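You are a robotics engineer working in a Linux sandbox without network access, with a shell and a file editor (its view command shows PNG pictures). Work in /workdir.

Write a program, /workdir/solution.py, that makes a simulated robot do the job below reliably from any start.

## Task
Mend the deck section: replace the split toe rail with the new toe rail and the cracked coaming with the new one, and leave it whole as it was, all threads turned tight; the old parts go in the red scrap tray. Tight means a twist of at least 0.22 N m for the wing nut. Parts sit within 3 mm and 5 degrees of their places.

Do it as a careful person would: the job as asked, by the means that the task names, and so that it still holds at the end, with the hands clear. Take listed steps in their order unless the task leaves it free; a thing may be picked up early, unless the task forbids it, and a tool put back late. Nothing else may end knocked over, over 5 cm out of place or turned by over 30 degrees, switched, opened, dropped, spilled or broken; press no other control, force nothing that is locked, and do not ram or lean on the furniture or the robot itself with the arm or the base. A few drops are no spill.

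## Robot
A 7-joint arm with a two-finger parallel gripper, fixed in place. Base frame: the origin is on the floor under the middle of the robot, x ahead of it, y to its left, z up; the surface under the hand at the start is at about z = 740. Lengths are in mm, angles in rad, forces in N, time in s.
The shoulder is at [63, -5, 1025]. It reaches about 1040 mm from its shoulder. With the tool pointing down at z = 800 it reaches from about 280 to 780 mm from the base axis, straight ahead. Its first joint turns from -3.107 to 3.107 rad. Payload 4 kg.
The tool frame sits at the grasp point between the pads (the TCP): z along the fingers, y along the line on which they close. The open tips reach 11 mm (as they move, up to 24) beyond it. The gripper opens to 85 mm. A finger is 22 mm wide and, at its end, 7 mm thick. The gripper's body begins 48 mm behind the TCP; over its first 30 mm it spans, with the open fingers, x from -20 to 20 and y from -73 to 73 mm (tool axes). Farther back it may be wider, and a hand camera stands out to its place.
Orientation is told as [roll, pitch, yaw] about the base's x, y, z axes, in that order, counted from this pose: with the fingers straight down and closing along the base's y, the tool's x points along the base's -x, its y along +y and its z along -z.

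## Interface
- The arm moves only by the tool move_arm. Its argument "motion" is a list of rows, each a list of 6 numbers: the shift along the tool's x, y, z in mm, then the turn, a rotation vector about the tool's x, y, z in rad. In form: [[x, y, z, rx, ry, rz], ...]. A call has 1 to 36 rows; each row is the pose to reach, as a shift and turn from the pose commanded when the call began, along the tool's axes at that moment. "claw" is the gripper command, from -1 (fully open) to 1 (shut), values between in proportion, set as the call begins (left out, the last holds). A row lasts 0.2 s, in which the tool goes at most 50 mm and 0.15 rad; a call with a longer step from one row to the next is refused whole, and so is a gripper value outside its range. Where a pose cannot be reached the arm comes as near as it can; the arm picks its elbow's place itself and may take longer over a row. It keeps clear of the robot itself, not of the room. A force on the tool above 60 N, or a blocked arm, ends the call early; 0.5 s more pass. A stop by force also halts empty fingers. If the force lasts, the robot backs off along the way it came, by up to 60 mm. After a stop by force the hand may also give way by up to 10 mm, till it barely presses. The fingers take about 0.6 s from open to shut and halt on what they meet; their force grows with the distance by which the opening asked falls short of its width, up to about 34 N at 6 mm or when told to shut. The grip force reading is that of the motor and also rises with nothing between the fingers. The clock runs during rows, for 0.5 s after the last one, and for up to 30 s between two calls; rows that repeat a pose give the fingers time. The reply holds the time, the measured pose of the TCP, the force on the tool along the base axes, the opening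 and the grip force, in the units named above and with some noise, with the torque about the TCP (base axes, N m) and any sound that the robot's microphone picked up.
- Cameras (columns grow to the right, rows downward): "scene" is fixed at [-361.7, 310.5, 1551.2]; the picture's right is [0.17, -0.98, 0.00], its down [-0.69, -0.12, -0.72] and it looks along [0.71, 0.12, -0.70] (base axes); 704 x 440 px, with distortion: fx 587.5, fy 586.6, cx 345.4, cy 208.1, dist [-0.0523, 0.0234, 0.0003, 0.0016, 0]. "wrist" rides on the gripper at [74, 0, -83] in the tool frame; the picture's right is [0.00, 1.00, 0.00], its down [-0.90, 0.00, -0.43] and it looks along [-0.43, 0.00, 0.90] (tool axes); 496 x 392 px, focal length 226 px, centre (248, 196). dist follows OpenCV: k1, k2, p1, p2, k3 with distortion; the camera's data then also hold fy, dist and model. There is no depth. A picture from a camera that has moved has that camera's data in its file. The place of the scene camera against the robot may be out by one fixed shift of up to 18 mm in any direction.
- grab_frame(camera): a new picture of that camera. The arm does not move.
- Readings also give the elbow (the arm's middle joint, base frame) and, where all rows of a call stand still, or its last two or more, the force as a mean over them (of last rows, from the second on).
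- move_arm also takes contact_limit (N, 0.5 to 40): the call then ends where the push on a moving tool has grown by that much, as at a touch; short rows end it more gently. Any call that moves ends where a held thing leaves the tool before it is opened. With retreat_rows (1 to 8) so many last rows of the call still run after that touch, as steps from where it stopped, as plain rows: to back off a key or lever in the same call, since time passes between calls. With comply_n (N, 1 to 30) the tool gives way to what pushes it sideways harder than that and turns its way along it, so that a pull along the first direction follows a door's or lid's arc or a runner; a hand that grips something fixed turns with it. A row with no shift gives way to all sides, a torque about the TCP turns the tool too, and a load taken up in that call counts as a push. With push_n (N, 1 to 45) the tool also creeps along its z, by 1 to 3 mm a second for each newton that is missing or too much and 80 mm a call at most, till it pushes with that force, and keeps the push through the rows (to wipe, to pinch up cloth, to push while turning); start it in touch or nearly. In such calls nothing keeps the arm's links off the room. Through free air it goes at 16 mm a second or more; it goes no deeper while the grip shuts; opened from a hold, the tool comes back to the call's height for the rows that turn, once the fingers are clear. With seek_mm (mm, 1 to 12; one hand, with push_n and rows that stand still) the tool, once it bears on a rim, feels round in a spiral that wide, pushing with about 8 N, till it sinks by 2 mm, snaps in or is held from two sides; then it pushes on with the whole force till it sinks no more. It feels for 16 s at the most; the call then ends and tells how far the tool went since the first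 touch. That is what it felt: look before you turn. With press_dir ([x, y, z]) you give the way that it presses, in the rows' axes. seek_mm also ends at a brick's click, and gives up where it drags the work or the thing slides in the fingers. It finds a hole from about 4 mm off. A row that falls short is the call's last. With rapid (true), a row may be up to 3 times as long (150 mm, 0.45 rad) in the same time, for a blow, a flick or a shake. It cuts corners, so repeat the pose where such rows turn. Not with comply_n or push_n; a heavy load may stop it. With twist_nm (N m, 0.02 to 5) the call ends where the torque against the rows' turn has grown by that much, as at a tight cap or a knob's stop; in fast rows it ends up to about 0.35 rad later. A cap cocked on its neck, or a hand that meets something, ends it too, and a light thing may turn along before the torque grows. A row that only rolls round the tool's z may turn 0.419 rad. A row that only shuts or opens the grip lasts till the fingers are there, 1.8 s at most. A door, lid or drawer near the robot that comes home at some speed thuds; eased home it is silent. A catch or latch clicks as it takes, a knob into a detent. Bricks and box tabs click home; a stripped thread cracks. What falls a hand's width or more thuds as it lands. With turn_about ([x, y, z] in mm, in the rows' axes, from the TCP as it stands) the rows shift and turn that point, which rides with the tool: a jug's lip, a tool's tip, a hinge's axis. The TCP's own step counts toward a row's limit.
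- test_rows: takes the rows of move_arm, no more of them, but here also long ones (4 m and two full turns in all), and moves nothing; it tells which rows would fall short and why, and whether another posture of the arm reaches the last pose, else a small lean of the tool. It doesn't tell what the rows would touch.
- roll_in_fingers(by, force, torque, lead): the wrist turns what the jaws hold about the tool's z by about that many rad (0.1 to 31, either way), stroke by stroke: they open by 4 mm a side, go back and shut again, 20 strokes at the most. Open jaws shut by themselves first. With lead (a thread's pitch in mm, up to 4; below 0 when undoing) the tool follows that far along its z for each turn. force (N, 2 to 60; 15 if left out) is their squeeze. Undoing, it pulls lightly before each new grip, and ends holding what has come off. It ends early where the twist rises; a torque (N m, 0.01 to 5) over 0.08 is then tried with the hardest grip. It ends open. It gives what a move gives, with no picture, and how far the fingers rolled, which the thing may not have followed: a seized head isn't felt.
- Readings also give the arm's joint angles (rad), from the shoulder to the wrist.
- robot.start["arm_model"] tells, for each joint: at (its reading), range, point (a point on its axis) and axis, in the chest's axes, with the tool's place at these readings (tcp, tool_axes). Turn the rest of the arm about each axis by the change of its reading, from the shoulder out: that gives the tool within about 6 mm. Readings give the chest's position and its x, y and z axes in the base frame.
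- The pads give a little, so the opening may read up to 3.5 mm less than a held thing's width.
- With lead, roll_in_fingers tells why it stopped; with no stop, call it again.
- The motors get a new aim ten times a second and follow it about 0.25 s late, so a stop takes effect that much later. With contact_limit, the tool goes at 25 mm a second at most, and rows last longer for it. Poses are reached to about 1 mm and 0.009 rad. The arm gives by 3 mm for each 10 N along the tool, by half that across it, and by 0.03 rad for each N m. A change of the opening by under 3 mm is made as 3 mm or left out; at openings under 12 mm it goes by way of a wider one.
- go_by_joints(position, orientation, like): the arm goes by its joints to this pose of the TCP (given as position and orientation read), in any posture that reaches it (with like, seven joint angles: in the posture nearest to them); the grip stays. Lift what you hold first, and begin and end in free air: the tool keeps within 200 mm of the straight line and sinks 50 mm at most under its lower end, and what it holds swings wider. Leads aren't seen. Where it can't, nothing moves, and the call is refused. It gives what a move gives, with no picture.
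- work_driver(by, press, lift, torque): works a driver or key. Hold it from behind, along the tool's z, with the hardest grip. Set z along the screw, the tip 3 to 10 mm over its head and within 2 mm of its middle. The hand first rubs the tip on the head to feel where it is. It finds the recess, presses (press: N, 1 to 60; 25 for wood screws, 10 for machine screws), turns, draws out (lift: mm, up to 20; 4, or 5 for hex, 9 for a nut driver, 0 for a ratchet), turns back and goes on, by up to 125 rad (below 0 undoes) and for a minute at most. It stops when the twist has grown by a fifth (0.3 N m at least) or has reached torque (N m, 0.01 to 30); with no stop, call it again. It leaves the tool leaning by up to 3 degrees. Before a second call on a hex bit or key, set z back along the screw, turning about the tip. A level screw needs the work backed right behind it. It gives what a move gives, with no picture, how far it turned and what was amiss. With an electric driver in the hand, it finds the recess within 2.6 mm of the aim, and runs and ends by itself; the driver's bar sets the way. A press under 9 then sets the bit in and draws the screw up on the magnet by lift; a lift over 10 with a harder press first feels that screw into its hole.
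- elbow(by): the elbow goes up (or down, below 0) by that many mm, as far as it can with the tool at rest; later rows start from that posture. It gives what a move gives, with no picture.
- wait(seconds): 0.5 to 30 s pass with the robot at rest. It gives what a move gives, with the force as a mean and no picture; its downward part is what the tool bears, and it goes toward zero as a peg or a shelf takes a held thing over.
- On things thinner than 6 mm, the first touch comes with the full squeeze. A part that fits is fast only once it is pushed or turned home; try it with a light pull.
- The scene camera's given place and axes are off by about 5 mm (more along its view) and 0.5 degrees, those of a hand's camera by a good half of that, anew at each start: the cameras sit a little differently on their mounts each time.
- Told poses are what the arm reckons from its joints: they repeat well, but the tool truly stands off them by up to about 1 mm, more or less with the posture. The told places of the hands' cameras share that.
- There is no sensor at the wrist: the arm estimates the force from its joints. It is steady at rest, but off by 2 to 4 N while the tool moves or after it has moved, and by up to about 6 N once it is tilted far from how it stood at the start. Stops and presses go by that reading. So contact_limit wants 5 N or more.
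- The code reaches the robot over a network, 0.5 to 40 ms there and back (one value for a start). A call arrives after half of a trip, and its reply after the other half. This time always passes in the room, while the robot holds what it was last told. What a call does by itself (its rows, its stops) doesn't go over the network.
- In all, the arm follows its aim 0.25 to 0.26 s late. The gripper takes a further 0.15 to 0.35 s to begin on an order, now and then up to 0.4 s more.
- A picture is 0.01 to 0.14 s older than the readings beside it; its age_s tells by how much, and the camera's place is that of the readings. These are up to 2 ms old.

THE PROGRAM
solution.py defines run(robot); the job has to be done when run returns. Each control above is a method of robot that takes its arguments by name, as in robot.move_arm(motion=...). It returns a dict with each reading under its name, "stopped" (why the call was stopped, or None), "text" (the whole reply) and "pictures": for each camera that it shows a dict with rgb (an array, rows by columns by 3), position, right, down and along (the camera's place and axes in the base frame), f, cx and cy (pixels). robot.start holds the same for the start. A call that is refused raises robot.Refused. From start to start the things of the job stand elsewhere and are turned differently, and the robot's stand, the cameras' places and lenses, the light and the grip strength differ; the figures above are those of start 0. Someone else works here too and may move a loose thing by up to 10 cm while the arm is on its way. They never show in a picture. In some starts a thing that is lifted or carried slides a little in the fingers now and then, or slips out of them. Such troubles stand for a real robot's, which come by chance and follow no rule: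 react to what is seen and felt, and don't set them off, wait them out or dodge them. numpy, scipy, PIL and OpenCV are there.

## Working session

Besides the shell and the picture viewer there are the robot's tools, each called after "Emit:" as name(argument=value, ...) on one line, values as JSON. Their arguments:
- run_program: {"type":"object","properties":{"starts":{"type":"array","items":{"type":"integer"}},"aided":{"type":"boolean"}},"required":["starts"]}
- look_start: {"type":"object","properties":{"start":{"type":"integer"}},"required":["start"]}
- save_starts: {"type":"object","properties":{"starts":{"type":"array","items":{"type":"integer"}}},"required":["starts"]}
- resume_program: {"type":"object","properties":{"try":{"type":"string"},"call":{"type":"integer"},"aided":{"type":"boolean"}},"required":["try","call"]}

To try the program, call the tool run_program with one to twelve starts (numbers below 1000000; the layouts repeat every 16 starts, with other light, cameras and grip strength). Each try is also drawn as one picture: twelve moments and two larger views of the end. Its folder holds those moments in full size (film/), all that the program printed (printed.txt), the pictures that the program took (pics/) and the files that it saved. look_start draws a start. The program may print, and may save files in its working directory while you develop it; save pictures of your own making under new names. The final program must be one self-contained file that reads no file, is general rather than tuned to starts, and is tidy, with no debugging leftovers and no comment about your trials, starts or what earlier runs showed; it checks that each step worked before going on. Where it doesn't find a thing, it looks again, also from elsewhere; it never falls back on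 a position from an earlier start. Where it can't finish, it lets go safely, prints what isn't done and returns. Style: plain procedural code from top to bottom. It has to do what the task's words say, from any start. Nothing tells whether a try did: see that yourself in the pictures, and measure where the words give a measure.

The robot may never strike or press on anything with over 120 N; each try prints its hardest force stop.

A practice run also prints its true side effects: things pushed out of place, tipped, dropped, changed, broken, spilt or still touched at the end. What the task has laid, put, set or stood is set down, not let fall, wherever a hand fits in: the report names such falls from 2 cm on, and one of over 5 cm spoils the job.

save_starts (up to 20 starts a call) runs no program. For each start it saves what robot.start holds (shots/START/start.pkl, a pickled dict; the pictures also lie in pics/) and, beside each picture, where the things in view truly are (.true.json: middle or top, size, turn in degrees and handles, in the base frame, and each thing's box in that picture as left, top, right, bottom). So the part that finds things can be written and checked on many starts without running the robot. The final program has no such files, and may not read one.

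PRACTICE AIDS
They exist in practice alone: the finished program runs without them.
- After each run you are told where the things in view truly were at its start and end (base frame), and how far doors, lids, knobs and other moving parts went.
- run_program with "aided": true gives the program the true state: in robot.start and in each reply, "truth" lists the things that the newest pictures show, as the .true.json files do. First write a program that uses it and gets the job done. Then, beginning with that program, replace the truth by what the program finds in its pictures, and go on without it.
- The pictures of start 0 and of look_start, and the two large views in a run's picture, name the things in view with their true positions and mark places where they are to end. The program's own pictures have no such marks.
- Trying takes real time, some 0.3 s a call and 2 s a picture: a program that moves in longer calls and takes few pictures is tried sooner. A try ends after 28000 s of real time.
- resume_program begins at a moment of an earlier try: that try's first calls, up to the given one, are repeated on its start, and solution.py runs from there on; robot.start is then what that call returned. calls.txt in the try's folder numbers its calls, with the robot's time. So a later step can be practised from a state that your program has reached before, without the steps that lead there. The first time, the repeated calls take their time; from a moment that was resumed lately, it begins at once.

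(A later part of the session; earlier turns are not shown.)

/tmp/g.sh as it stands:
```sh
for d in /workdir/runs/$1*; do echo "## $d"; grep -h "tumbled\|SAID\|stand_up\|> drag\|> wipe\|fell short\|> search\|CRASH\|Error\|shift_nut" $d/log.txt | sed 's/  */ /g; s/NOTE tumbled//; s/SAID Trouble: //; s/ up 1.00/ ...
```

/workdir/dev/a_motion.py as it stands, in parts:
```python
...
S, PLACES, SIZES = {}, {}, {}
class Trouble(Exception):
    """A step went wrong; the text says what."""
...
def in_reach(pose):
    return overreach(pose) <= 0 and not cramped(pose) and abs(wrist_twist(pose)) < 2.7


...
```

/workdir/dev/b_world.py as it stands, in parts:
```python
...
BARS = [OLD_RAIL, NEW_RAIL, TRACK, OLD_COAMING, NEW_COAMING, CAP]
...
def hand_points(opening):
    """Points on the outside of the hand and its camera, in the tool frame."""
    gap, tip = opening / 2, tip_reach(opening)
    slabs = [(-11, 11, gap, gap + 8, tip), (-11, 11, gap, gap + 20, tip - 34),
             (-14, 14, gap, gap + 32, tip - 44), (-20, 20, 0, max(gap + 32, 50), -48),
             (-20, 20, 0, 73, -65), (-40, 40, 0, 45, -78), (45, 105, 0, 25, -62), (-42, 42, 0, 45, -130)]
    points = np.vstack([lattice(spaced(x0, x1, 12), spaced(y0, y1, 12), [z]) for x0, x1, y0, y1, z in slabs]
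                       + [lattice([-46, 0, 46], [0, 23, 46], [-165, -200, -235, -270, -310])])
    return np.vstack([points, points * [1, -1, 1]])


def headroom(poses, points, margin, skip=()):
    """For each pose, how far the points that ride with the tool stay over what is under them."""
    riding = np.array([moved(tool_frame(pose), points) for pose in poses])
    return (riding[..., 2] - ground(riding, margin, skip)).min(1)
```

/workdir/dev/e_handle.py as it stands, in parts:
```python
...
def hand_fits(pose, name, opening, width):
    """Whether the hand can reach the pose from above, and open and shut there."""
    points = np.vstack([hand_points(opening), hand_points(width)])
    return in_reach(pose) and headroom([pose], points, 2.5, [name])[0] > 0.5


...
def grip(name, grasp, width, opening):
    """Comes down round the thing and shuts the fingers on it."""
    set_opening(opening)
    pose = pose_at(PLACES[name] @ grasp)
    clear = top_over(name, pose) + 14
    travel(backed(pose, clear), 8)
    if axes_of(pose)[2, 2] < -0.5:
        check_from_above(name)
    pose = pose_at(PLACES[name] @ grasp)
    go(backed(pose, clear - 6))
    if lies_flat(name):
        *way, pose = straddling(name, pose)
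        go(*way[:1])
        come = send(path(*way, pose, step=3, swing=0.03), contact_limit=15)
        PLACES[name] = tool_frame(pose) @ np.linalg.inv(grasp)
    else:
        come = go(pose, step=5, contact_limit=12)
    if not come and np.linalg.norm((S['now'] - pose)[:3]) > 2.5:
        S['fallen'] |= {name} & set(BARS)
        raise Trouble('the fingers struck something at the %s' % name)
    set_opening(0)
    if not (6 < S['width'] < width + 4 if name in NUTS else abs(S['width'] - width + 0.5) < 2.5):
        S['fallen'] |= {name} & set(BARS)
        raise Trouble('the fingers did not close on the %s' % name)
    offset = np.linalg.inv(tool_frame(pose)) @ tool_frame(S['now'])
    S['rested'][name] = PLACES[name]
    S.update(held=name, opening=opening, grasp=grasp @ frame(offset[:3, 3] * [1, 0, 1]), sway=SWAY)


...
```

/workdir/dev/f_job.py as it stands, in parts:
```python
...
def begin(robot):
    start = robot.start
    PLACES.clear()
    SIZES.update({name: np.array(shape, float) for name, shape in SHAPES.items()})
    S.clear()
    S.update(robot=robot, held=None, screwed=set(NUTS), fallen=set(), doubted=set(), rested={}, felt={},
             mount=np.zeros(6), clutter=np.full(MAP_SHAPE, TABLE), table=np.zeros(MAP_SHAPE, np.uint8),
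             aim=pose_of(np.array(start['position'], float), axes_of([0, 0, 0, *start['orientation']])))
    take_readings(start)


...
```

View /tmp/m.png

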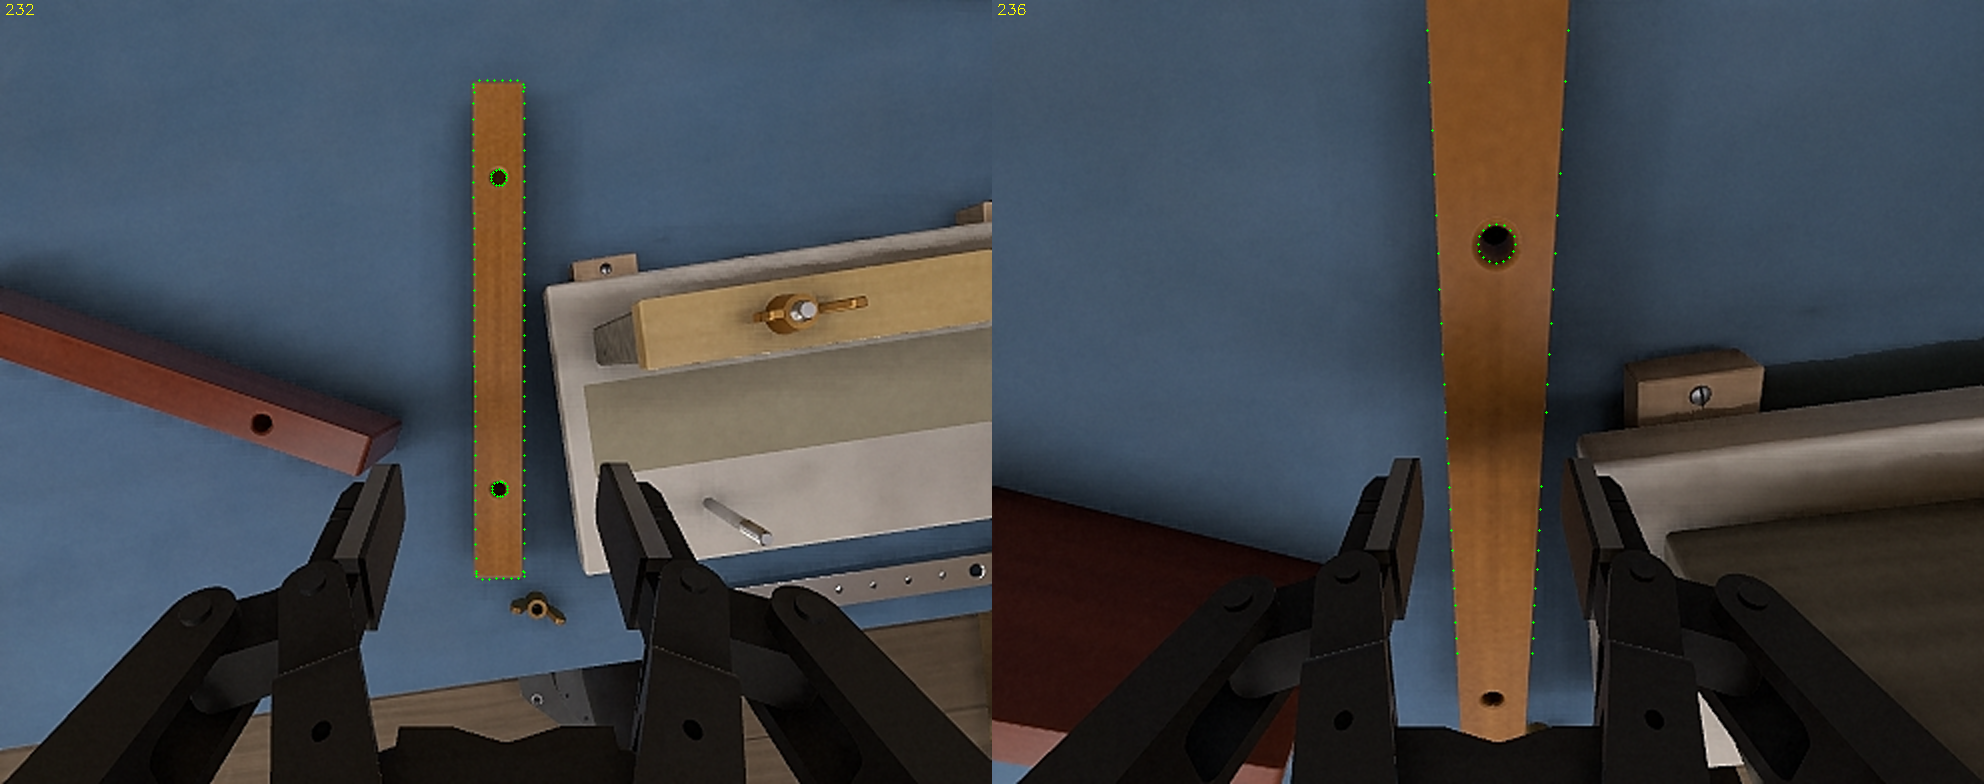

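```bash
cd /workdir && cat > /tmp/e.py <<'E'
def edit(p,*pairs):
    p='/workdir/dev/'+p; s=open(p).read()
    for a,b in pairs:
        assert s.count(a)==1,(a,s.count(a)); s=s.replace(a,b)
    open(p,'w').write(s)
E
python - <<'E'
exec(open('/tmp/e.py').read())
edit('b_world.py',("""    slabs = [(-11, 11, gap, gap + 8, tip), (-11, 11, gap, gap + 20, tip - 34),
""","""    slabs = [(-11, 11, gap, gap + 8, tip), (-8, 8, gap, gap + 13, tip - 6), (-11, 11, gap, gap + 20, tip - 34),
"""))
edit('e_handle.py',('''    """Whether the hand can reach the pose from above, and open and shut there."""
    points = np.vstack([hand_points(opening), hand_points(width)])
    return in_reach(pose) and headroom([pose], points, 2.5, [name])[0] > 0.5
''','''    """Whether the hand can reach the pose from above and open and shut there, and has not struck anything there."""
    points = np.vstack([hand_points(opening), hand_points(width)])
    return (in_reach(pose) and headroom([pose], points, 2.5, [name])[0] > 0.5
            and all(np.linalg.norm((pose - bad)[:2]) + 40 * abs(np.sin(pose[5] - bad[5])) > 8 for bad in S['struck']))
'''),("""        S['fallen'] |= {name} & set(BARS)
        raise Trouble('the fingers struck""","""        S['fallen'] |= {name} & set(BARS)
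        S['struck'].append(pose)
        raise Trouble('the fingers struck"""))
edit('f_job.py',("rested={}, felt={},\n             mount","rested={}, felt={},\n             struck=[], mount"))
E
grep -a -A3 "torque grew" runs/049_start82/log.txt | grep -a "tighten\|torque" | cut -c1-170; grep -a tighten runs/049_start79/log.txt | cut -c1-150; sh /tmp/g.sh 049 6 | grep -v "mended" | grep -B1 -v "^##" | cut -c1-150; grep -a -B8 -A8 "not where" runs/049_start74/log.txt | cut -c1-150; grep -a -B6 -A3 "fingers struck" runs/041_start58/log.txt | cut -c1-150 | head -24
```

```text
 344    613  ! move_arm stopped in row 11: the torque grew by the amount asked; the commanded  [471.4, 260.2, 856.8] w 14.8 []
 345    614  ! move_arm stopped in row 3: the torque grew by the amount asked; the commanded p [471.4, 260.2, 857.0] w 14.4 []
 347    616  tighten wing nut 1 at [100.  -57.   79.5] yaw -60 up 1.00 err [ 0.3 -0.8  0.5] -22.9 tilt 0 
 415    757  ! move_arm stopped in row 15: the torque grew by the amount asked; the commanded  [329.6, 401.2, 857.2] w 14.8 []
 416    758  ! move_arm stopped in row 2: the torque grew by the amount asked; the commanded p [329.6, 401.1, 857.3] w 14.4 []
 418    760  tighten wing nut 2 at [-100.   -57.    79.5] yaw -76 up 1.00 err [ 0.1 -0.4  0.5] -23.1 tilt 0 
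 729   1334  ! move_arm stopped in row 12: the torque grew by the amount asked; the commanded  [548.9, 338.3, 905.2] w 14.8 []
 730   1335  ! move_arm stopped in row 3: the torque grew by the amount asked; the commanded p [548.9, 338.3, 905.3] w 14.4 []
 732   1338  tighten wing nut 3 at [100.   53.  127.5] yaw -61 up 1.00 err [-0.8 -0.3  0.5] -23.4 tilt 0 
 799   1483  ! move_arm stopped in row 16: the torque grew by the amount asked; the commanded  [407.4, 479.2, 904.9] w 15.2 []
 800   1484  ! move_arm stopped in row 2: the torque grew by the amount asked; the commanded p [407.4, 479.2, 904.9] w 14.8 []
 802   1486  tighten wing nut 4 at [-100.    53.   127.5] yaw -85 up 1.00 err [ 0.4 -0.6  0.5] -24.3 tilt 0 
 361    648  tighten wing nut 1 at [100.  -57.   79.5] yaw -65 up 1.00 err [0.2 0.1 0.5] -23.2 tilt 0 
 435    798  tighten wing nut 2 at [-100.   -57.    79.5] yaw -71 up 1.00 err [0.2 0.2 0.5] -23.6 tilt 0 
 752   1386  tighten wing nut 3 at [100.   53.  127.5] yaw -65 up 1.00 err [0.1 0.  0.5] -23.9 tilt 0 
 822   1533  tighten wing nut 4 at [-100.    53.   127.5] yaw -71 up 1.00 err [-0.1  0.1  0.5] -23.5 tilt 0 
## /workdir/runs/049_start74
285 the wing nut 1 is not where it seemed to be. 40.4
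306 > search wing nut 1
## /workdir/runs/049_start75
238 the fingers struck something at the new toe rail. 41.8
253  new toe rail 4 Q 1.08 side False at [-219.8 69.4 -2. ] yaw 82 err [-0.3 0.8 0. ] -0.1 tilt 0 4s
259 the fingers struck something at the new toe rail. 40.7
274  new toe rail 4 Q 1.10 side False at [-220. 69.5 -2. ] yaw 82 err [-0.3 1. 0. ] -0.1 tilt 0 4s
280 the fingers struck something at the new toe rail. 40.7
295  new toe rail 4 Q 1.09 side False at [-220.1 69.3 -2. ] yaw -98 err [ 0.5 -1. 0. ] -0.1 tilt 0 4s
## /workdir/runs/049_start76
374 the wing nut 2 slipped out of the fingers. 0.0
--
## /workdir/runs/049_start79
232 > drag new toe rail
--
## /workdir/runs/049_start81
482 the wing nut 3 slipped out of the fingers. 0.0
500 > search wing nut 3
677 > shift_nut wing nut 3
 272    452   lower sheet track short -0.4 w 24.1  at [ -0.7 -57.   76.6] yaw -0 up 1.00 err [-1.9  0.6 -0.4] -0.1 tilt 0 
 273    454   lower sheet track short 7.4 w 24.1 touch at [ -0.5 -56.6  63.8] yaw -0 up 1.00 err [-1.   0.3 -0.2] -0.1 tilt 0 
 278    458  fit sheet track q 1.00 at [ -0.1 -56.4  64. ] yaw -0 up 1.00 err [-0.6  0.5  0. ] -0.1 tilt 0 
 278    458  === STEP 6 fit_nut_on wing nut 1
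 281    463  fit_nut wing nut 1 q 0.81 at [449.4 -55.4 -10.5] yaw -22 up 1.00 err [-1.3  0.9 -0.5] 0.8 tilt 0 
 281    463  plan_grasp wing nut 1 shift [ 0.  0. 16.] lean 0.00 open 41.0 twist -1.3 -1.6 endlean 0.00 
 281    463  > pick_up wing nut 1
 285    471   fit_nut wing nut 1 q 0.00 at [433.7 -55.7 -10.5] yaw -22 up 1.00 err [-10.1 -58.8  -0.5] -0.1 tilt 0 
 285    471  SAID Trouble: the wing nut 1 is not where it seemed to be. 40.4
 285    471  > back_off None
 291    479  fit_nut wing nut 1 q 0.00 at [441.1 -50.1 -10.5] yaw 21 up 1.00 err [-38.3 -33.7  -0.5] 42.6 tilt 0 
 294    486  fit_nut wing nut 1 q 0.00 at [453.8 -59.9 -10.5] yaw 7 up 1.00 err [-18.  -53.   -0.5] 29.2 tilt 0 
 306    509  > search wing nut 1
 310    514   fit_nut wing nut 1 q 0.82 at [464.6  -4.4 -10.5] yaw -22 up 1.00 err [-0.7  0.4 -0.5] -0.1 tilt 0 
 310    514  plan_grasp wing nut 1 shift [ 0.  0. 16.] lean 0.00 open 41.0 twist -1.3 -1.6 endlean 0.00 
 310    514  > pick_up wing nut 1
 314    522   fit_nut wing nut 1 q 0.83 at [464.3  -4.8 -10.5] yaw -22 up 1.00 err [-0.8 -0.1 -0.5] -0.1 tilt 0 
 349    627  fit_nut wing nut 2 q 0.00 at [-399.3 -115.3  -10.5] yaw 99 up 1.00 err [  9.5 100.2  -0.5] 54.3 tilt 0 
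 358    640  > search wing nut 2
 362    645   fit_nut wing nut 2 q 0.79 at [-300.2 -108.4  -10.5] yaw 44 up 1.00 err [-0.7  1.3 -0.5] -0.7 tilt 0 
 362    645  plan_grasp wing nut 2 shift [ 0.  0. 16.] lean 0.00 open 33.0 twist 1.6 1.2 endlean 0.00 
 362    645  > pick_up wing nut 2
 366    649   fit_nut wing nut 2 q 0.82 at [-299.1 -107.3  -10.5] yaw 45 up 1.00 err [ 0.9  1.2 -0.5] 0.1 tilt 0 
 368    652  SAID Trouble: the fingers struck something at the wing nut 2. 33.3
 368    652  > back_off None
 373    656  fit_nut wing nut 2 q 0.80 at [-300.2 -108.5  -10.5] yaw 45 up 1.00 err [-0.8  1.2 -0.5] -0.2 tilt 0 
 373    656  plan_grasp wing nut 2 shift [ 0.  0. 16.] lean 0.00 open 33.0 twist 1.6 1.2 endlean 0.00 
 373    656  > pick_up wing nut 2
 377    660   fit_nut wing nut 2 q 0.83 at [-299.1 -107.3  -10.5] yaw 44 up 1.00 err [ 0.8  1.3 -0.5] -0.5 tilt 0 
 379    663  SAID Trouble: the fingers struck something at the wing nut 2. 33.3
 379    663  > back_off None
 384    668  fit_nut wing nut 2 q 0.79 at [-300.4 -108.5  -10.5] yaw 44 up 1.00 err [-0.9  1.4 -0.5] -0.8 tilt 0 
 384    668  plan_grasp wing nut 2 shift [ 0.  0. 16.] lean 0.00 open 33.0 twist 1.6 1.2 endlean 0.00 
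```

```bash
cd /workdir; ls; wc -l dev/[a-h]_*.py; cat dev/build.py; cat /tmp/g.sh
```

```text
dev
dev_bak1
dev_bak2
dev_bak3
dev_bak4
pics
runs
shots
solution.py
start0
  234 dev/a_motion.py
  137 dev/b_world.py
  465 dev/c_vision.py
  269 dev/d_find.py
  625 dev/e_handle.py
  167 dev/f_job.py
 1897 total
"""build.py [final] [resume=RUN:STEP] [stop=N] [extra=file]"""
import sys, glob, pickle
o = dict(a.split('=') if '=' in a else (a, 1) for a in sys.argv[1:])
src = ''.join(open(f).read() for f in sorted(glob.glob('/workdir/dev/[a-h]_*.py')))
if 'final' not in o:
    r = o.get('resume'); r = r and (r.split(':')[0], int(r.split(':')[1]))
    if r: print('call', pickle.load(open(f'/workdir/runs/{r[0]}/step{r[1]:02d}.pkl', 'rb'))[0])
    src += f"\nRESUME = {r!r}\nSTOP_AT = {o.get('stop', 99)}\nKEEP = True\nTRACE = ['pick_up', 'onto_studs', 'start_thread', 'set_down', 'back_off', 'search', 'shift_nut', 'drag', 'stand_up', 'wipe', 'unscrew']\n" + open('/workdir/dev/harness.py').read()
    if 'extra' in o: src += open(o['extra']).read()
open('/workdir/solution.py', 'w').write(src)
compile(src, 'solution.py', 'exec')
for d in /workdir/runs/$1*; do echo "## $d"; grep -h "tumbled\|SAID\|stand_up\|> drag\|> wipe\|fell short\|> search\|CRASH\|Error\|shift_nut" $d/log.txt | sed 's/  */ /g; s/NOTE tumbled//; s/SAID Trouble: //; s/ up 1.00//; s/^ *\([0-9]*\) [0-9]* /\1 /' | cut -c1-130 | tail -n +${3:-1} | head -${2:-20}; done
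```

```bash
cd /workdir; cat dev/e_handle.py
```

```text
# ---------------------------------------------------------------- picking up and setting down

NUT_GRIP = 16.0
SWAY = 0.14
PROBES = [(0, 0), (1, 0), (-1, 0), (0, 1), (0, -1), (1, 1), (-1, -1), (1, -1), (-1, 1),
          (2, 0), (-2, 0), (3, 0), (-3, 0)]


def grasps(name, shifts=(0, 10, 20, 35, 50, -10, -20, -35, -50)):
    """The ways to grip an upright thing from above: a cost, the tool's frame in the thing's, the width."""
    _, width, height = SIZES[name]
    if name in NUTS:
        return [(20 * abs(skew), tool_frame(np.array([0, 0, NUT_GRIP, 0, 0, side + skew])), width)
                for side in (0, PI) for skew in (0, -0.3, 0.3)]
    found, rises = [], (0, 13) if height > 80 else (0,)
    for rise, side, shift, lean in itertools.product(rises, (0, PI), shifts, (0, 0.15, 0.3, 0.45, 0.6)):
        lowest = 1.5 - height / 2 + tip_reach(width) * np.cos(lean) + 11 * np.sin(lean)
        grasp = tool_frame(np.array([-shift * np.cos(side), 0, max(height / 2 - 3, lowest) + rise, 0, lean, side]))
        hole = moved(np.linalg.inv(grasp), [-HOLE_AT * np.cos(side), 0, height / 2]) - CAMERA_IN_TOOL
        hidden = hole[0] > 0.19 * hole[2]
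        found.append(((shift * height / 500) ** 2 + (shift / 30) ** 2 + 3 * hidden + rise
                      + (lean / (0.2 if height < 20 else 0.5)) ** 2, grasp, width))
    return found


def nut_underside(where):
    return moved(where, np.vstack(nut_pieces()))[:, 2].min()


def pinch(nut, point, turn, width):
    """The tool's frame in the nut's, so turned, with the fingertips at this point and just over the ground."""
    axes = axes_of([0, 0, 0, *turn])
    floor = ground(PLACES[nut][None, :3, 3], 0, [nut], False)[0]
    tip = np.r_[point[:2], floor + 1 + 11 * abs(axes[2, 0]) + (width / 2 + 20) * abs(axes[2, 1])]
    return np.linalg.inv(PLACES[nut]) @ frame(tip - tip_reach(width) * axes[:, 2], axes)


def pinches(nut):
    """Grips on a nut however it lies, good enough to lift it out of a tight place."""
    where, found = PLACES[nut], []
    for turn, lean, shift in itertools.product(np.arange(24) * PI / 12, (0, 0.15, 0.3, 0.45, 0.6, -0.15, -0.3),
                                               (0, -4, 4, -8, 8)):
        yaw = heading(where[:, 0]) + turn
        grasp = pinch(nut, where[:3, 3] - turned(yaw)[:, 0] * shift, (0, lean, yaw), 17)
        found.append((abs(shift + 12 * lean) / 2 + 5 * abs(lean) + 3 * abs(np.sin(2 * turn)) + abs(np.sin(turn)),
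                      grasp, min(41, 20 + 36 * abs(np.sin(turn)))))
    return found


def lift_needed(name, where):
    """How far the thing has to rise from there to be clear of its neighbours."""
    points = moved(where, skin(name, 14))
    return max(20, (ground(points, 12, [name]) - points[:, 2]).max() + 14)


def hand_fits(pose, name, opening, width):
    """Whether the hand can reach the pose from above and open and shut there, and has not struck anything there."""
    points = np.vstack([hand_points(opening), hand_points(width)])
    return (in_reach(pose) and headroom([pose], points, 2.5, [name])[0] > 0.5
            and all(np.linalg.norm((pose - bad)[:2]) + 40 * abs(np.sin(pose[5] - bad[5])) > 8 for bad in S['struck']))


def plan_grasp(name, grips, targets):
    """The best of these grips that suits both where the thing is and one of the targets.

    Returns the tool's frame in the thing's, the width gripped, the opening to come with and the target.
    """
    options, lift = [], lift_needed(name, PLACES[name])
    drops = [lift_needed(name, target) for target in targets]
    for cost, grasp, width in grips:
        here = pose_at(PLACES[name] @ grasp)
        spares = list(itertools.takewhile(lambda spare: in_reach(raised(here, lift))
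                                          and hand_fits(here, name, width + 1.6 * spare - 5, width), (9, 16, 24)))
        for rank, target in enumerate(targets if spares else []):
            there = pose_at(target @ grasp)
            if in_reach(raised(there, drops[rank])):
                turn = abs(there[5] - here[5]) + 0.5 * (abs(wrist_twist(here)) + abs(wrist_twist(there)))
                options += [(cost + 0.5 * turn + 0.05 * rank + 40 / spare, len(options), spare,
                             (grasp, width, width + spare, target), there) for spare in spares]
    for *_, plan, there in sorted(options)[:2500]:
        if hand_fits(there, name, plan[2], plan[1]):
            return plan
    return None


def both_ways(targets):
    return [nudged(target, [0, 0, 0, 0, 0, flip]) for target in targets for flip in (0, PI)]


def lower(depth, limit, step=2.0):
    """Goes down until the hand feels a push; returns how far short of the depth it ended."""
    goal = raised(S['aim'], -depth)
    go(goal, step=step, contact_limit=limit)
    return S['now'][2] - goal[2]


def top_over(name, pose):
    """How far the hand has to be drawn back from this pose for its fingertips to pass over the thing."""
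    way = backed(pose, 1)[:3] - pose[:3]
    near = moved(PLACES[name], skin(name)) - pose[:3]
    near = near[np.linalg.norm(near[:, :2], axis=1) < 70]
    return (near @ way).max(initial=-20) + 26


def check_from_above(name):
    """Takes a last look at the thing from just over it, and follows a small shift."""
    planned, before = PLACES[name], S['match']
    quality = recognise(snap(), name)
    shift, turn = (PLACES[name] - planned)[:3, 3], wrap(heading(PLACES[name][:, 0]) - heading(planned[:, 0]))
    if quality < before - 0.12 and np.linalg.norm(shift) < 12 and (quality or name in S['doubted']):
        PLACES[name] = planned
    elif not quality or np.linalg.norm(shift) > 6 or abs(turn) > (0.4 if name in NUTS else 0.1):
        S['doubted'].add(name)
        raise Trouble('the %s is not where it seemed to be' % name)
    elif name in NUTS:
        PLACES[name] = frame(planned[:3, 3] + shift * [1, 1, 0], turned(turn) @ planned[:3, :3])
    S['doubted'].discard(name)


def straddling(name, pose):
    """Poses that get the jaws round a thing that all but fills them: one finger goes down first and shoves it on."""
    def ways(side):
        tip = frame([0, -side * FULL_OPENING / 2, tip_reach(FULL_OPENING)])
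        return [pose_at(nudged(tool_frame(pose) @ tip, [0, side * across, -high, -side * roll, 0, 0])
                        @ np.linalg.inv(tip))
                for across, high, roll in ((-6, 28, 0.2), (-6, 7, 0.2), (3, 7, 0.2), (8, 7, 0), (11, 0, 0))]

    return max(ways(1), ways(-1), key=lambda poses: headroom(poses, hand_points(FULL_OPENING), 4, [name]).min())


def grip(name, grasp, width, opening):
    """Comes down round the thing and shuts the fingers on it."""
    set_opening(opening)
    pose = pose_at(PLACES[name] @ grasp)
    clear = top_over(name, pose) + 14
    travel(backed(pose, clear), 8)
    if axes_of(pose)[2, 2] < -0.5:
        check_from_above(name)
    pose = pose_at(PLACES[name] @ grasp)
    go(backed(pose, clear - 6))
    if lies_flat(name):
        *way, pose = straddling(name, pose)
        go(*way[:1])
        come = send(path(*way, pose, step=3, swing=0.03), contact_limit=15)
        PLACES[name] = tool_frame(pose) @ np.linalg.inv(grasp)
    else:
        come = go(pose, step=5, contact_limit=12)
    if not come and np.linalg.norm((S['now'] - pose)[:3]) > 2.5:
        S['fallen'] |= {name} & set(BARS)
        S['struck'].append(pose)
        raise Trouble('the fingers struck something at the %s' % name)
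    set_opening(0)
    if not (6 < S['width'] < width + 4 if name in NUTS else abs(S['width'] - width + 0.5) < 2.5):
        S['fallen'] |= {name} & set(BARS)
        raise Trouble('the fingers did not close on the %s' % name)
    offset = np.linalg.inv(tool_frame(pose)) @ tool_frame(S['now'])
    S['rested'][name] = PLACES[name]
    S.update(held=name, opening=opening, grasp=grasp @ frame(offset[:3, 3] * [1, 0, 1]), sway=SWAY)


def pick_up(name, plan):
    """Grips and lifts the thing as planned, and returns the target of the plan."""
    grip(name, *plan[:3])
    go(raised(S['aim'], lift_needed(name, PLACES[name])), step=15)
    if name in BARS and not check_in_hand():
        raise Trouble('the %s tipped in the fingers' % name)
    return plan[3]


def check_in_hand():
    """Looks how the held bar sits between the fingers, where it may have slid; tells whether it hangs level."""
    name = S['held']
    view, before, fits = snap(), PLACES[name], []
    for angle, shift in itertools.product((0, 0.15, -0.15, 0.35, -0.35, 0.6, -0.6, 0.9, -0.9), (0, -12, 12)):
        PLACES[name] = nudged(tool_frame(S['now']) @ pivoted(angle), [shift, 0, 0, 0, 0, 0])
        quality = fit([view], [name], [6, 1, 2, 0, 0.03, 0.01], reaches=(16, 10, 6, 3, 2))
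        slide = np.linalg.inv(before) @ PLACES[name]
        tip = Rotation.from_matrix(slide[:3, :3]).as_rotvec()[1]
        fits.append((quality - 0.3 * (abs(tip) > 0.13), tip, slide[0, 3], slide[2, 3]))
        if fits[-1][0] > 0.7:
            break
    _, tip, slid, sunk = max(fits + [(0.61, 0, 0, 0)])
    PLACES[name] = before
    if abs(tip) > 0.13:
        S['sway'] = abs(tip) + SWAY
        return False
    PLACES[name] = nudged(before, [slid, 0, sunk * (abs(sunk) > 7), 0, tip * (abs(tip) > 0.06), 0])
    S.update(grasp=np.linalg.inv(PLACES[name]) @ tool_frame(S['now']), sway=SWAY)
    return True


def carry_to(target):
    """Brings the held thing over the target, clear of all that stands there; tells whether it hangs level."""
    name = S['held']
    height = lift_needed(name, target)
    dip = SIZES[name][0] / 2 * np.sin(S['sway'] - SWAY / 2)
    travel(drawn_in(raised(pose_at(target @ S['grasp']), height + dip)))
    level = name in NUTS or check_in_hand()
    if level:
        go(raised(pose_at(target @ S['grasp']), height))
    return level


def let_go():
    """Opens the fingers and draws them clear of what they held."""
    name, S['held'] = S['held'], None
    set_opening(S['opening'])
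    go(backed(S['aim'], max(10, top_over(name, S['aim']) + 12)))


def set_down(target):
    """Puts the held thing down at the target and lets go once it stands."""
    name = S['held']
    carry_to(target)
    for _ in range(2):
        short = lower(S['now'][2] - pose_at(target @ S['grasp'])[2] + 8, 8, step=3)
        if short < 13:
            break
    if short > (26 if name in NUTS else 16):
        go(raised(S['aim'], 15))
        raise Trouble('something is in the way under the %s' % name)
    let_go()
    PLACES[name] = S['rested'][name] = target


def roomy(name, spot):
    """Whether the thing, standing at this spot, is clear of all else and easy to grip."""
    plain = sorted(grasps(name, [0]), key=lambda option: option[0])[:6 if name in NUTS else 2]
    poses = [pose for pose in (pose_at(spot @ grasp) for _, grasp, _ in plain) if in_reach(raised(pose, 70))]
    width = SIZES[name][1]
    return (2 * len(poses) >= len(plain)
            and ground(moved(spot, skin(name, 20)), 18 if name in NUTS else 10, [name]).max() <= TABLE
            and all(hand_fits(pose, name, width + 28, width) for pose in poses))


def free_spots(name, near, count, kept=None, apart=1, turn=0.0):
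    """Places on the bare table where the thing can wait, the nearest to this point first."""
    deck, margin = PLACES[DECK], 18 if name in NUTS else 10
    height = TABLE + SIZES[name][2] / 2 - deck[2, 3]
    places = moved(deck, lattice(np.arange(-500, 501, 10 * apart), np.arange(-200, 301, 6 * apart), [height]))
    axes = deck[:3, :3] @ turned(turn)
    feet = places[:, None] + footprint(name, 20) @ axes.T
    taken = np.uint8(ground(map_points(TABLE), margin - 4, [name]) > TABLE)
    free = (on_map(S['bare'], feet).min(1) > margin) & ~on_map(taken, feet).any(1)
    if kept is not None:
        free &= (np.abs(moved(np.linalg.inv(kept), places))[:, :2] > [200, 60]).any(1)
    edge = on_map(S['table edge'], feet).min(1)
    cost = np.linalg.norm(places - near, axis=1) + 2 * np.maximum(0, (90 if name in NUTS else 45) - edge)
    for part in {NEW_RAIL, NEW_COAMING} - {name}:
        if PLACES[part][2, 3] < TABLE + SIZES[part][2]:
            cost += 200 * (np.abs(moved(np.linalg.inv(PLACES[part]), feet))[..., :2] < [180, 100]).all(-1).any(1)
    spots = (frame(places[index], axes) for index in sorted(np.flatnonzero(free), key=cost.__getitem__))
    return list(itertools.islice((spot for spot in spots if roomy(name, spot)), count))


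def park(near, kept=None):
    """Sets what the hand holds down on a free spot of the table, or failing that where it came from."""
    name = S['held']
    options = [(abs(pose_at(spot @ S['grasp'])[5] - S['aim'][5]) + 0.1 * (rank // 2), rank, spot)
               for rank, spot in enumerate(both_ways(free_spots(name, near, 30, kept)))]
    for _, _, spot in sorted(options):
        pose = pose_at(spot @ S['grasp'])
        if in_reach(raised(pose, 50)) and hand_fits(pose, name, S['opening'], S['width']):
            return set_down(spot)
    if name not in S['rested']:
        raise Trouble('there is no free spot for the %s' % name)
    set_down(S['rested'][name])


def handy(nut, target):
    """Whether a nut that is let go like this comes to lie where it is easy to take up again."""
    if -0.95 < target[2, 2] < 0.8:
        yaws = [heading(-target[:, 2])]
    else:
        yaws = heading(target[:, 0]) + np.array([0, PI]) + PI / 2 * (target[2, 2] < 0)
    return any(in_reach(raised(pose, 50)) and abs(wrist_twist(pose)) < 2
               and headroom([pose], hand_points(60), 10, [nut])[0] > 0
               for pose in (hand(np.r_[target[:2, 3], TABLE + 26], yaw) for yaw in yaws))


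def shift_nut(nut):
    """Moves a nut that has fallen awkwardly to the open table, and if it can, tips it toward its foot there."""
    where = PLACES[nut]
    spots = free_spots(nut, where[:3, 3], 30, apart=4)

    def resting(axes):
        tilted = [frame(spot[:3, 3], turned(yaw) @ axes) for spot in spots for yaw in np.arange(12) * PI / 6]
        return [frame((TABLE + 1.5 - nut_underside(target)) * UP) @ target
                for target in tilted if handy(nut, target)]

    plan, roll = None, np.arctan2(where[2, 1], where[2, 2])
    if not upright(where) and abs(where[2, 0]) < 0.25:
        by_wing_tips = [(3 * lean, pinch(nut, moved(where, [0, 0, 7 - 18 * lean]),
                                         (0, -lean, heading(where[:, 0]) + turn), 41), 41)
                        for turn in (-PI / 2, PI / 2) for lean in (0, 0.15, 0.3)]
        rolls = [np.copysign(0.55, roll)] if abs(roll) < 2.6 else [2.4, -2.4]
        plan = plan_grasp(nut, by_wing_tips, [target for end in rolls for target in resting(spin([end, 0, 0]))])
    plan = plan or plan_grasp(nut, pinches(nut), resting(where[:3, :3])[:40])
    if plan is None:
        return rake(nut)
    target = pick_up(nut, plan)
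    carry_to(target)
    go(pose_at(target @ S['grasp']), step=3, contact_limit=8)
    let_go()
    del S['rested'][nut]


def tipping_spots(name):
    """Frames in which a bar that lies on its side is tipped so far that it settles on its foot when let go."""
    _, width, height = SIZES[name]
    spots = both_ways([spot for turn in np.arange(6) * PI / 6
                       for spot in free_spots(name, PLACES[name][:3, 3], 10, apart=5, turn=turn)])
    roll = np.arctan2(width, height) + 0.2
    rise = (width * np.sin(roll) + height * np.cos(roll) - height) / 2 + 5
    return [nudged(spot, [0, 0, rise, side * roll, 0, 0]) for spot in spots for side in (-1, 1)]


def edge_out(where):
    """The frame that a bar lying flat like this has as a standing one, with its top turned to the table's edge."""
    return nudged(where, [0, 0, 0, np.copysign(PI / 2, where[:, 1] @ PLACES[DECK][:, 1]), 0, 0])


def arm_gets_to(pose):
    """Asks the arm whether it can come down to this rolled pose without meeting its own body."""
    over = raised(pose, 200)
    poses = [(S['aim'] + over * [1, 1, 1, 0, 1, 1]) / 2, over * [1, 1, 1, 0, 1, 1], over, pose]
    return 'fall short' not in S['robot'].test_rows(motion=rows_for(poses))['text']


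def jutting_spots(name, jut=21.0):
    """Frames in which a flat bar juts out over the table's near edge, where the hand can take it by its faces."""
    deck, (_, width, height) = PLACES[DECK], SIZES[name]
    xs, ys = np.arange(-400, 401, 20), np.arange(-400, -100)
    bare = on_map(S['bare'], moved(deck, lattice(xs, ys, [0]))).reshape(len(xs), -1) > 0
    slope, offset = np.polyfit(xs, ys[bare.argmax(1)], 1)
    edge, spots = nudged(deck, [0, offset, TABLE + height / 2 - deck[2, 3], 0, 0, slope]), []
    for along in sorted(range(-800, 801, 20), key=abs):
        spot = nudged(edge, [along, width / 2 - jut, 0, 0, 0, 0])
        poses = [pose_at(edge_out(spot) @ tool_frame(np.array([0, 0, width / 2 + 10, 0, 0, side])))
                 for side in (0, PI)]
        if (on_map(S['bare'], moved(spot, lattice(np.arange(-100, 101, 20), [0, width / 2], [0]))).min() > 10
                and ground(moved(spot, footprint(name, 10)), 8, [name]).max() <= TABLE
                and any(in_reach(pose) and in_reach(backed(pose, 60)) and arm_gets_to(pose) for pose in poses)):
            spots.append(spot)
    return both_ways(spots)


def stand_up(name):
    """Tips a bar that lies on its side onto its foot, or lays it out to be taken by its top; tells if it could."""
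    grips = [option for option in grasps(name, (0, 20, -20)) if option[0] < 5]
    if lies_flat(name):
        plan = plan_grasp(name, grips, jutting_spots(name))
    else:
        plan = plan_grasp(name, [(cost, frame(14 * UP) @ grasp, width) for cost, grasp, width in grips],
                          tipping_spots(name))
    if plan:
        target = pick_up(name, plan)
        S['opening'] = SIZES[name][1] + 5
        set_down(target)
        if lies_flat(name):
            lay(name, False)
            PLACES[name] = S['rested'][name] = edge_out(target)
        else:
            S['fallen'].add(name)
    return bool(plan)


def supported(name, where):
    """Whether the thing would lie safely there, on the table or on something higher."""
    floor = ground(PLACES[name][None, :3, 3], 0, [name], False)[0]
    return (np.abs(ground(moved(where, lattice([-10, 10], [-8, 8], [0])), 0, [name]) - floor).max() < 2
            and (floor > TABLE or on_map(S['bare'], moved(where, footprint(name, 14))).min() > 8))


def liftable(name, where):
    """Whether the bar could lie there, and be lifted from there by about its middle."""
    if where[2, 3] - SIZES[name][2] / 2 < TABLE + 2:
        return supported(name, where) and roomy(name, where)
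    return supported(name, where) and any(hand_fits(pose_at(where @ grasp), name, width + 18, width)
                                          for cost, grasp, width in grasps(name, (0, 35, -35)) if cost < 12)


def drag(name):
    """Slides a bar to where it can be lifted, by whatever part of it the fingers get at."""
    where, points = PLACES[name], footprint(name, 6)
    floor = where[2, 3] - SIZES[name][2] / 2
    grips = [(grasp, width, width + spare) for _, grasp, width in
             sorted(grasps(name, range(-150, 151, 25)), key=lambda option: option[0]) for spare in (24, 12)
             if hand_fits(pose_at(where @ grasp), name, width + spare, width)][:40:4]
    moves = lattice(np.arange(-180, 181, 30), np.arange(-120, 121, 15), [0], [0], [0], np.arange(-3, 4) * 0.2)
    for move in sorted(moves, key=lambda move: np.linalg.norm(move * [1, 1, 0, 0, 0, 250]))[1:] if grips else []:
        goal = nudged(where, move)
        if ground(moved(goal, points), 2, [name]).max() < floor + 4 and liftable(name, goal):
            for grasp, width, opening in grips:
                poses = path(pose_at(goal @ grasp), start=pose_at(where @ grasp), step=12, swing=0.05)
                swept = np.array([moved(tool_frame(pose) @ np.linalg.inv(grasp), points) for pose in poses])
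                if (ground(swept, -1, [name]).max() < floor + 4
                        and all(hand_fits(pose, name, opening, width) for pose in poses)):
                    grip(name, grasp, width, opening)
                    go(raised(pose_at(goal @ S['grasp']), 1), step=8, contact_limit=15)
                    let_go()
                    del S['rested'][name]
                    return
    rake(name)


def rake(name):
    """Presses the shut fingertips on a low thing that they cannot get round, and wipes it into the open."""
    where = PLACES[name]
    points = moved(where, np.vstack(nut_pieces())[::3] if name in NUTS else skin(name, 14))
    floor, top = ground(where[None, :3, 3], 0, [name], False)[0], points[:, 2].max()
    spots = moved(where, lattice([0, 40, -40, 80, -80, 120, -120], [0, 7, -7], [SIZES[name][2] / 2]))
    if name in NUTS:
        spots = [np.r_[spot[:2], top] for spot in moved(where, lattice([0], [0, 7, -7], [0]))]
    presses = [hand(spot + (11 * abs(lean) - 3) * UP - tip_reach(0) * axes_of([0, 0, 0, 0, lean, yaw])[:, 2], yaw, lean)
               for spot in spots for lean in (0, 0.2, -0.2)
               for yaw in heading(PLACES[DECK][:, 0]) + np.arange(8) * PI / 4]
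    presses = [pose for pose in presses if top < floor + 45 and hand_fits(pose, name, 0, 0)][:40]

    def in_the_open(shift):
        goal = frame(np.r_[where[:2, 3], floor + SIZES[name][2] / 2] + shift, turned(heading(where[:, 0])))
        if name in NUTS:
            return abs(ground(points + shift, 16, [name]) - floor).max() < 1 and supported(name, goal)
        return supported(name, goal) and any(hand_fits(pose_at(goal @ grasp), name, width + 26, width)
                                             for _, grasp, width in grasps(name, (0, 120, -120))[::5])

    for shift in sorted(lattice(*[np.arange(-120, 121, 10)] * 2, [0]), key=np.linalg.norm)[9:] if presses else []:
        if ((ground(points + np.linspace(0, 1, 12)[:, None, None] * shift, -1, [name])
             <= ground(points, 3, [name]).clip(floor + 1)).all() and in_the_open(shift)):
            for pose in presses:
                if all(hand_fits(pose + np.r_[share * shift, 0, 0, 0], name, 0, 0) for share in (0.3, 0.6, 1)):
                    return wipe(name, pose, shift)
    raise Trouble('the fingers cannot get at the %s' % name)


def wipe(name, pose, shift):
    set_opening(0)
    travel(raised(pose, 15), 8)
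    lower(25, 6)
    go(S['aim'] + np.r_[shift, 0, 0, 0], step=5, push_n=10, press_dir=list(-axes_of(pose)[2]))
    S['aim'] = S['now'].copy()
    go(raised(S['aim'], 30))
    set_opening(TURNING_GAP)
    PLACES[name] = frame(shift) @ PLACES[name]
    S['fallen'] |= {name} & set(BARS)
    S['rested'].pop(name, None)


def tray_spots(name):
    """Places in the tray for the part as it lies; one that lies flat is tilted up toward the rim."""
    spots = []
    for across in (36, -36, 46, -46, 20, -20, 0, 60, -60):
        tilt = 0.25 * np.sign(across) * lies_flat(name)
        spot = nudged(nudged(PLACES[TRAY], [across, 0, 0, 0, -tilt, 0]), [0, 0, 0, 0, 0, PI / 2])
        feet = moved(spot, footprint(name, 5))
        rise = (ground(feet, 6, [name]) - feet[:, 2]).max()
        if feet[:, 2].min() + rise < TABLE + TRAY_FLOOR + 18:
            spots.append(frame(rise * UP) @ spot)
    return both_ways(sorted(spots[:2], key=lambda spot: np.linalg.norm(spot[:2, 3] - PLACES[DECK][:2, 3]))
                     + spots[2:])


def sink_onto(target, drop, limit, size):
    """Tries spots round the target until the held thing, at this height over it, sinks onto the studs."""
    name = S['held']
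    for shift in PROBES:
        pose = pose_at(nudged(target, np.r_[size * shift[0], size * shift[1], 0, 0, 0, 0]) @ S['grasp'])
        go(raised(pose, drop + 5))
        lower(16, limit, step=1.5)
        if PLACES[name][2, 3] - target[2, 3] < drop - 3:
            return True
        go(raised(S['aim'], 8))
    return False


def onto_studs(target):
    """Lowers the held bar over both its studs, down to its seat, and lets go."""
    name = S['held']
    over = stud_top(name) - (target[2, 3] - SIZES[name][2] / 2)

    def height():
        return PLACES[name][2, 3] - target[2, 3]

    for _ in range(2):
        if not carry_to(target):
            raise Trouble('the %s tipped in the fingers' % name)
        if sink_onto(target, over, 14, 3.5):
            for _ in range(2):
                if height() > 4:
                    lower(height() + 8, 14, step=5)
            if height() < 8:
                let_go()
                PLACES[name] = target
                return
            go(raised(S['aim'], over + 20 - height()), step=20)
    raise Trouble('the %s does not go over its studs' % name)


# ---------------------------------------------------------------- the wing nuts

PITCH = 1.25
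TIGHT = 0.6
TURNING_GAP = 50.0


def stroke_ends(nut, height, yaw):
    """The two hand poses, half a turn apart, between which this nut is worked: the lesser yaw first."""
    pose = hand(seat(nut)[:3, 3] + (NUT_GRIP + height) * UP, yaw)
    if wrist_twist(pose) > 0:
        pose[5] -= PI
    return pose, pose + np.r_[0, 0, 0, 0, 0, PI]


def turn_to(pose, swing=0.4, **options):
    return send(path(pose, swing=swing), **options)


def grip_nut(nut):
    set_opening(0)
    if not 12.5 < S['width'] < 19:
        raise Trouble('the fingers did not close on the %s' % nut)


def comes_loose():
    """Pulls lightly at the gripped nut, and tells whether it follows."""
    pose, before = S['aim'].copy(), S['now'][2]
    pose[2] = before
    go(raised(pose, 3.2))
    if S['now'][2] - before > 1.0:
        return True
    go(pose)
    return False


def align_deck(nut, touches):
    """Sets the deck's frame by where the jaws, which centre themselves on a nut, have felt its stud."""
    across = np.array([axes_of(pose)[:2, 1] for pose in touches])
    along = (across * np.array(touches)[:, :2]).sum(1)
    S['felt'][nut] = np.linalg.lstsq(across, along, rcond=None)[0]
    pair = [other for other in S['felt'] if SEATS[other][1] == SEATS[nut][1]]
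    deck, felt = PLACES[DECK].copy(), np.array([S['felt'][other] for other in pair])
    if len(pair) == 2:
        deck[:3, :3] = turned(heading((felt[0] - felt[1]) * SEATS[pair[0]][0]))
    deck[:2, 3] += (felt - moved(deck, [SEATS[other] for other in pair])[:, :2]).mean(0)
    if np.abs(deck - PLACES[DECK]).max() < 4:
        PLACES[DECK] = deck


def lifted_off(nut):
    """Lifts the gripped nut off its stud if it is free of the thread, and tells whether it was."""
    if PLACES[nut][2, 3] - seat(nut)[2, 3] < THREAD - 1.5 or not comes_loose():
        return False
    S.update(held=nut, opening=44.0, sway=SWAY, grasp=tool_frame(np.array([0, 0, NUT_GRIP, 0, 0, 0])))
    S['screwed'].discard(nut)
    S['rested'].pop(nut, None)
    go(raised(S['aim'], 20), step=10)
    return True


def unscrew(nut):
    """Undoes the nut by half turns, and lifts it off its stud."""
    yaw, touches = heading(PLACES[nut][:, 0]), []
    risen = PLACES[nut][2, 3] - seat(nut)[2, 3]
    set_opening(TURNING_GAP)
    travel(raised(stroke_ends(nut, risen, yaw)[0], 30), 8)
    if lower(30, 12, step=5) > 3:
        raise Trouble('the fingers struck something at the %s' % nut)
    for stroke in range(26):
        grip_nut(nut)
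        if stroke == 0 and lifted_off(nut):
            return
        start = stroke_ends(nut, risen, yaw)[0]
        risen = min(risen + PITCH / 2, THREAD)
        end = stroke_ends(nut, risen, yaw)[1]
        if stroke in (1, 2):
            touches.append(S['now'])
            turn_to((start + end) / 2)
            touches.append(S['now'])
        if not turn_to(end):
            raise Trouble('the %s does not turn' % nut)
        PLACES[nut] = frame(seat(nut)[:3, 3] + risen * UP, turned(yaw))
        if stroke == 2:
            align_deck(nut, touches + [S['now']])
        if lifted_off(nut):
            return
        set_opening(TURNING_GAP)
        turn_to(stroke_ends(nut, risen, yaw)[0])
    raise Trouble('the %s does not come off' % nut)


def start_thread(nut, target):
    """Sets the held nut on its stud and gives it a half turn; it then has to hold against a pull."""
    for _ in range(2):
        carry_to(target)
        if S['width'] > 12.5 and sink_onto(target, STUD_SPARE, 8, 1.5):
            turn_to(S['aim'] - np.r_[0, 0, PITCH / 2, 0, 0, PI])
            if not comes_loose():
                S['held'] = None
                S['screwed'].add(nut)
                return
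            go(raised(S['aim'], 25), step=10)
    raise Trouble('the %s does not take the thread' % nut)


def tighten(nut):
    """Runs the nut, which the hand is at, down by half turns until it is tight."""
    yaw, height = heading(PLACES[DECK][:, 0]), THREAD - PITCH / 2
    for _ in range(22):
        set_opening(TURNING_GAP)
        turn_to(stroke_ends(nut, height, yaw)[1])
        grip_nut(nut)
        height = max(height - PITCH / 2, 0)
        end = stroke_ends(nut, height, yaw)[0]
        while not turn_to(end, swing=0.1 if height < 1.5 else 0.3, twist_nm=TIGHT):
            further = S['aim'] - np.r_[0, 0, 0, 0, 0, 0.45]
            if not turn_to(further, swing=0.07, twist_nm=TIGHT - 0.1):
                PLACES[nut] = frame(seat(nut)[:3, 3] + height * UP, turned(S['aim'][5]))
                set_opening(TURNING_GAP)
                go(raised(S['aim'], 35))
                if height > 2.5:
                    raise Trouble('the %s binds before it is down' % nut)
                return
    raise Trouble('the %s does not get tight' % nut)
```

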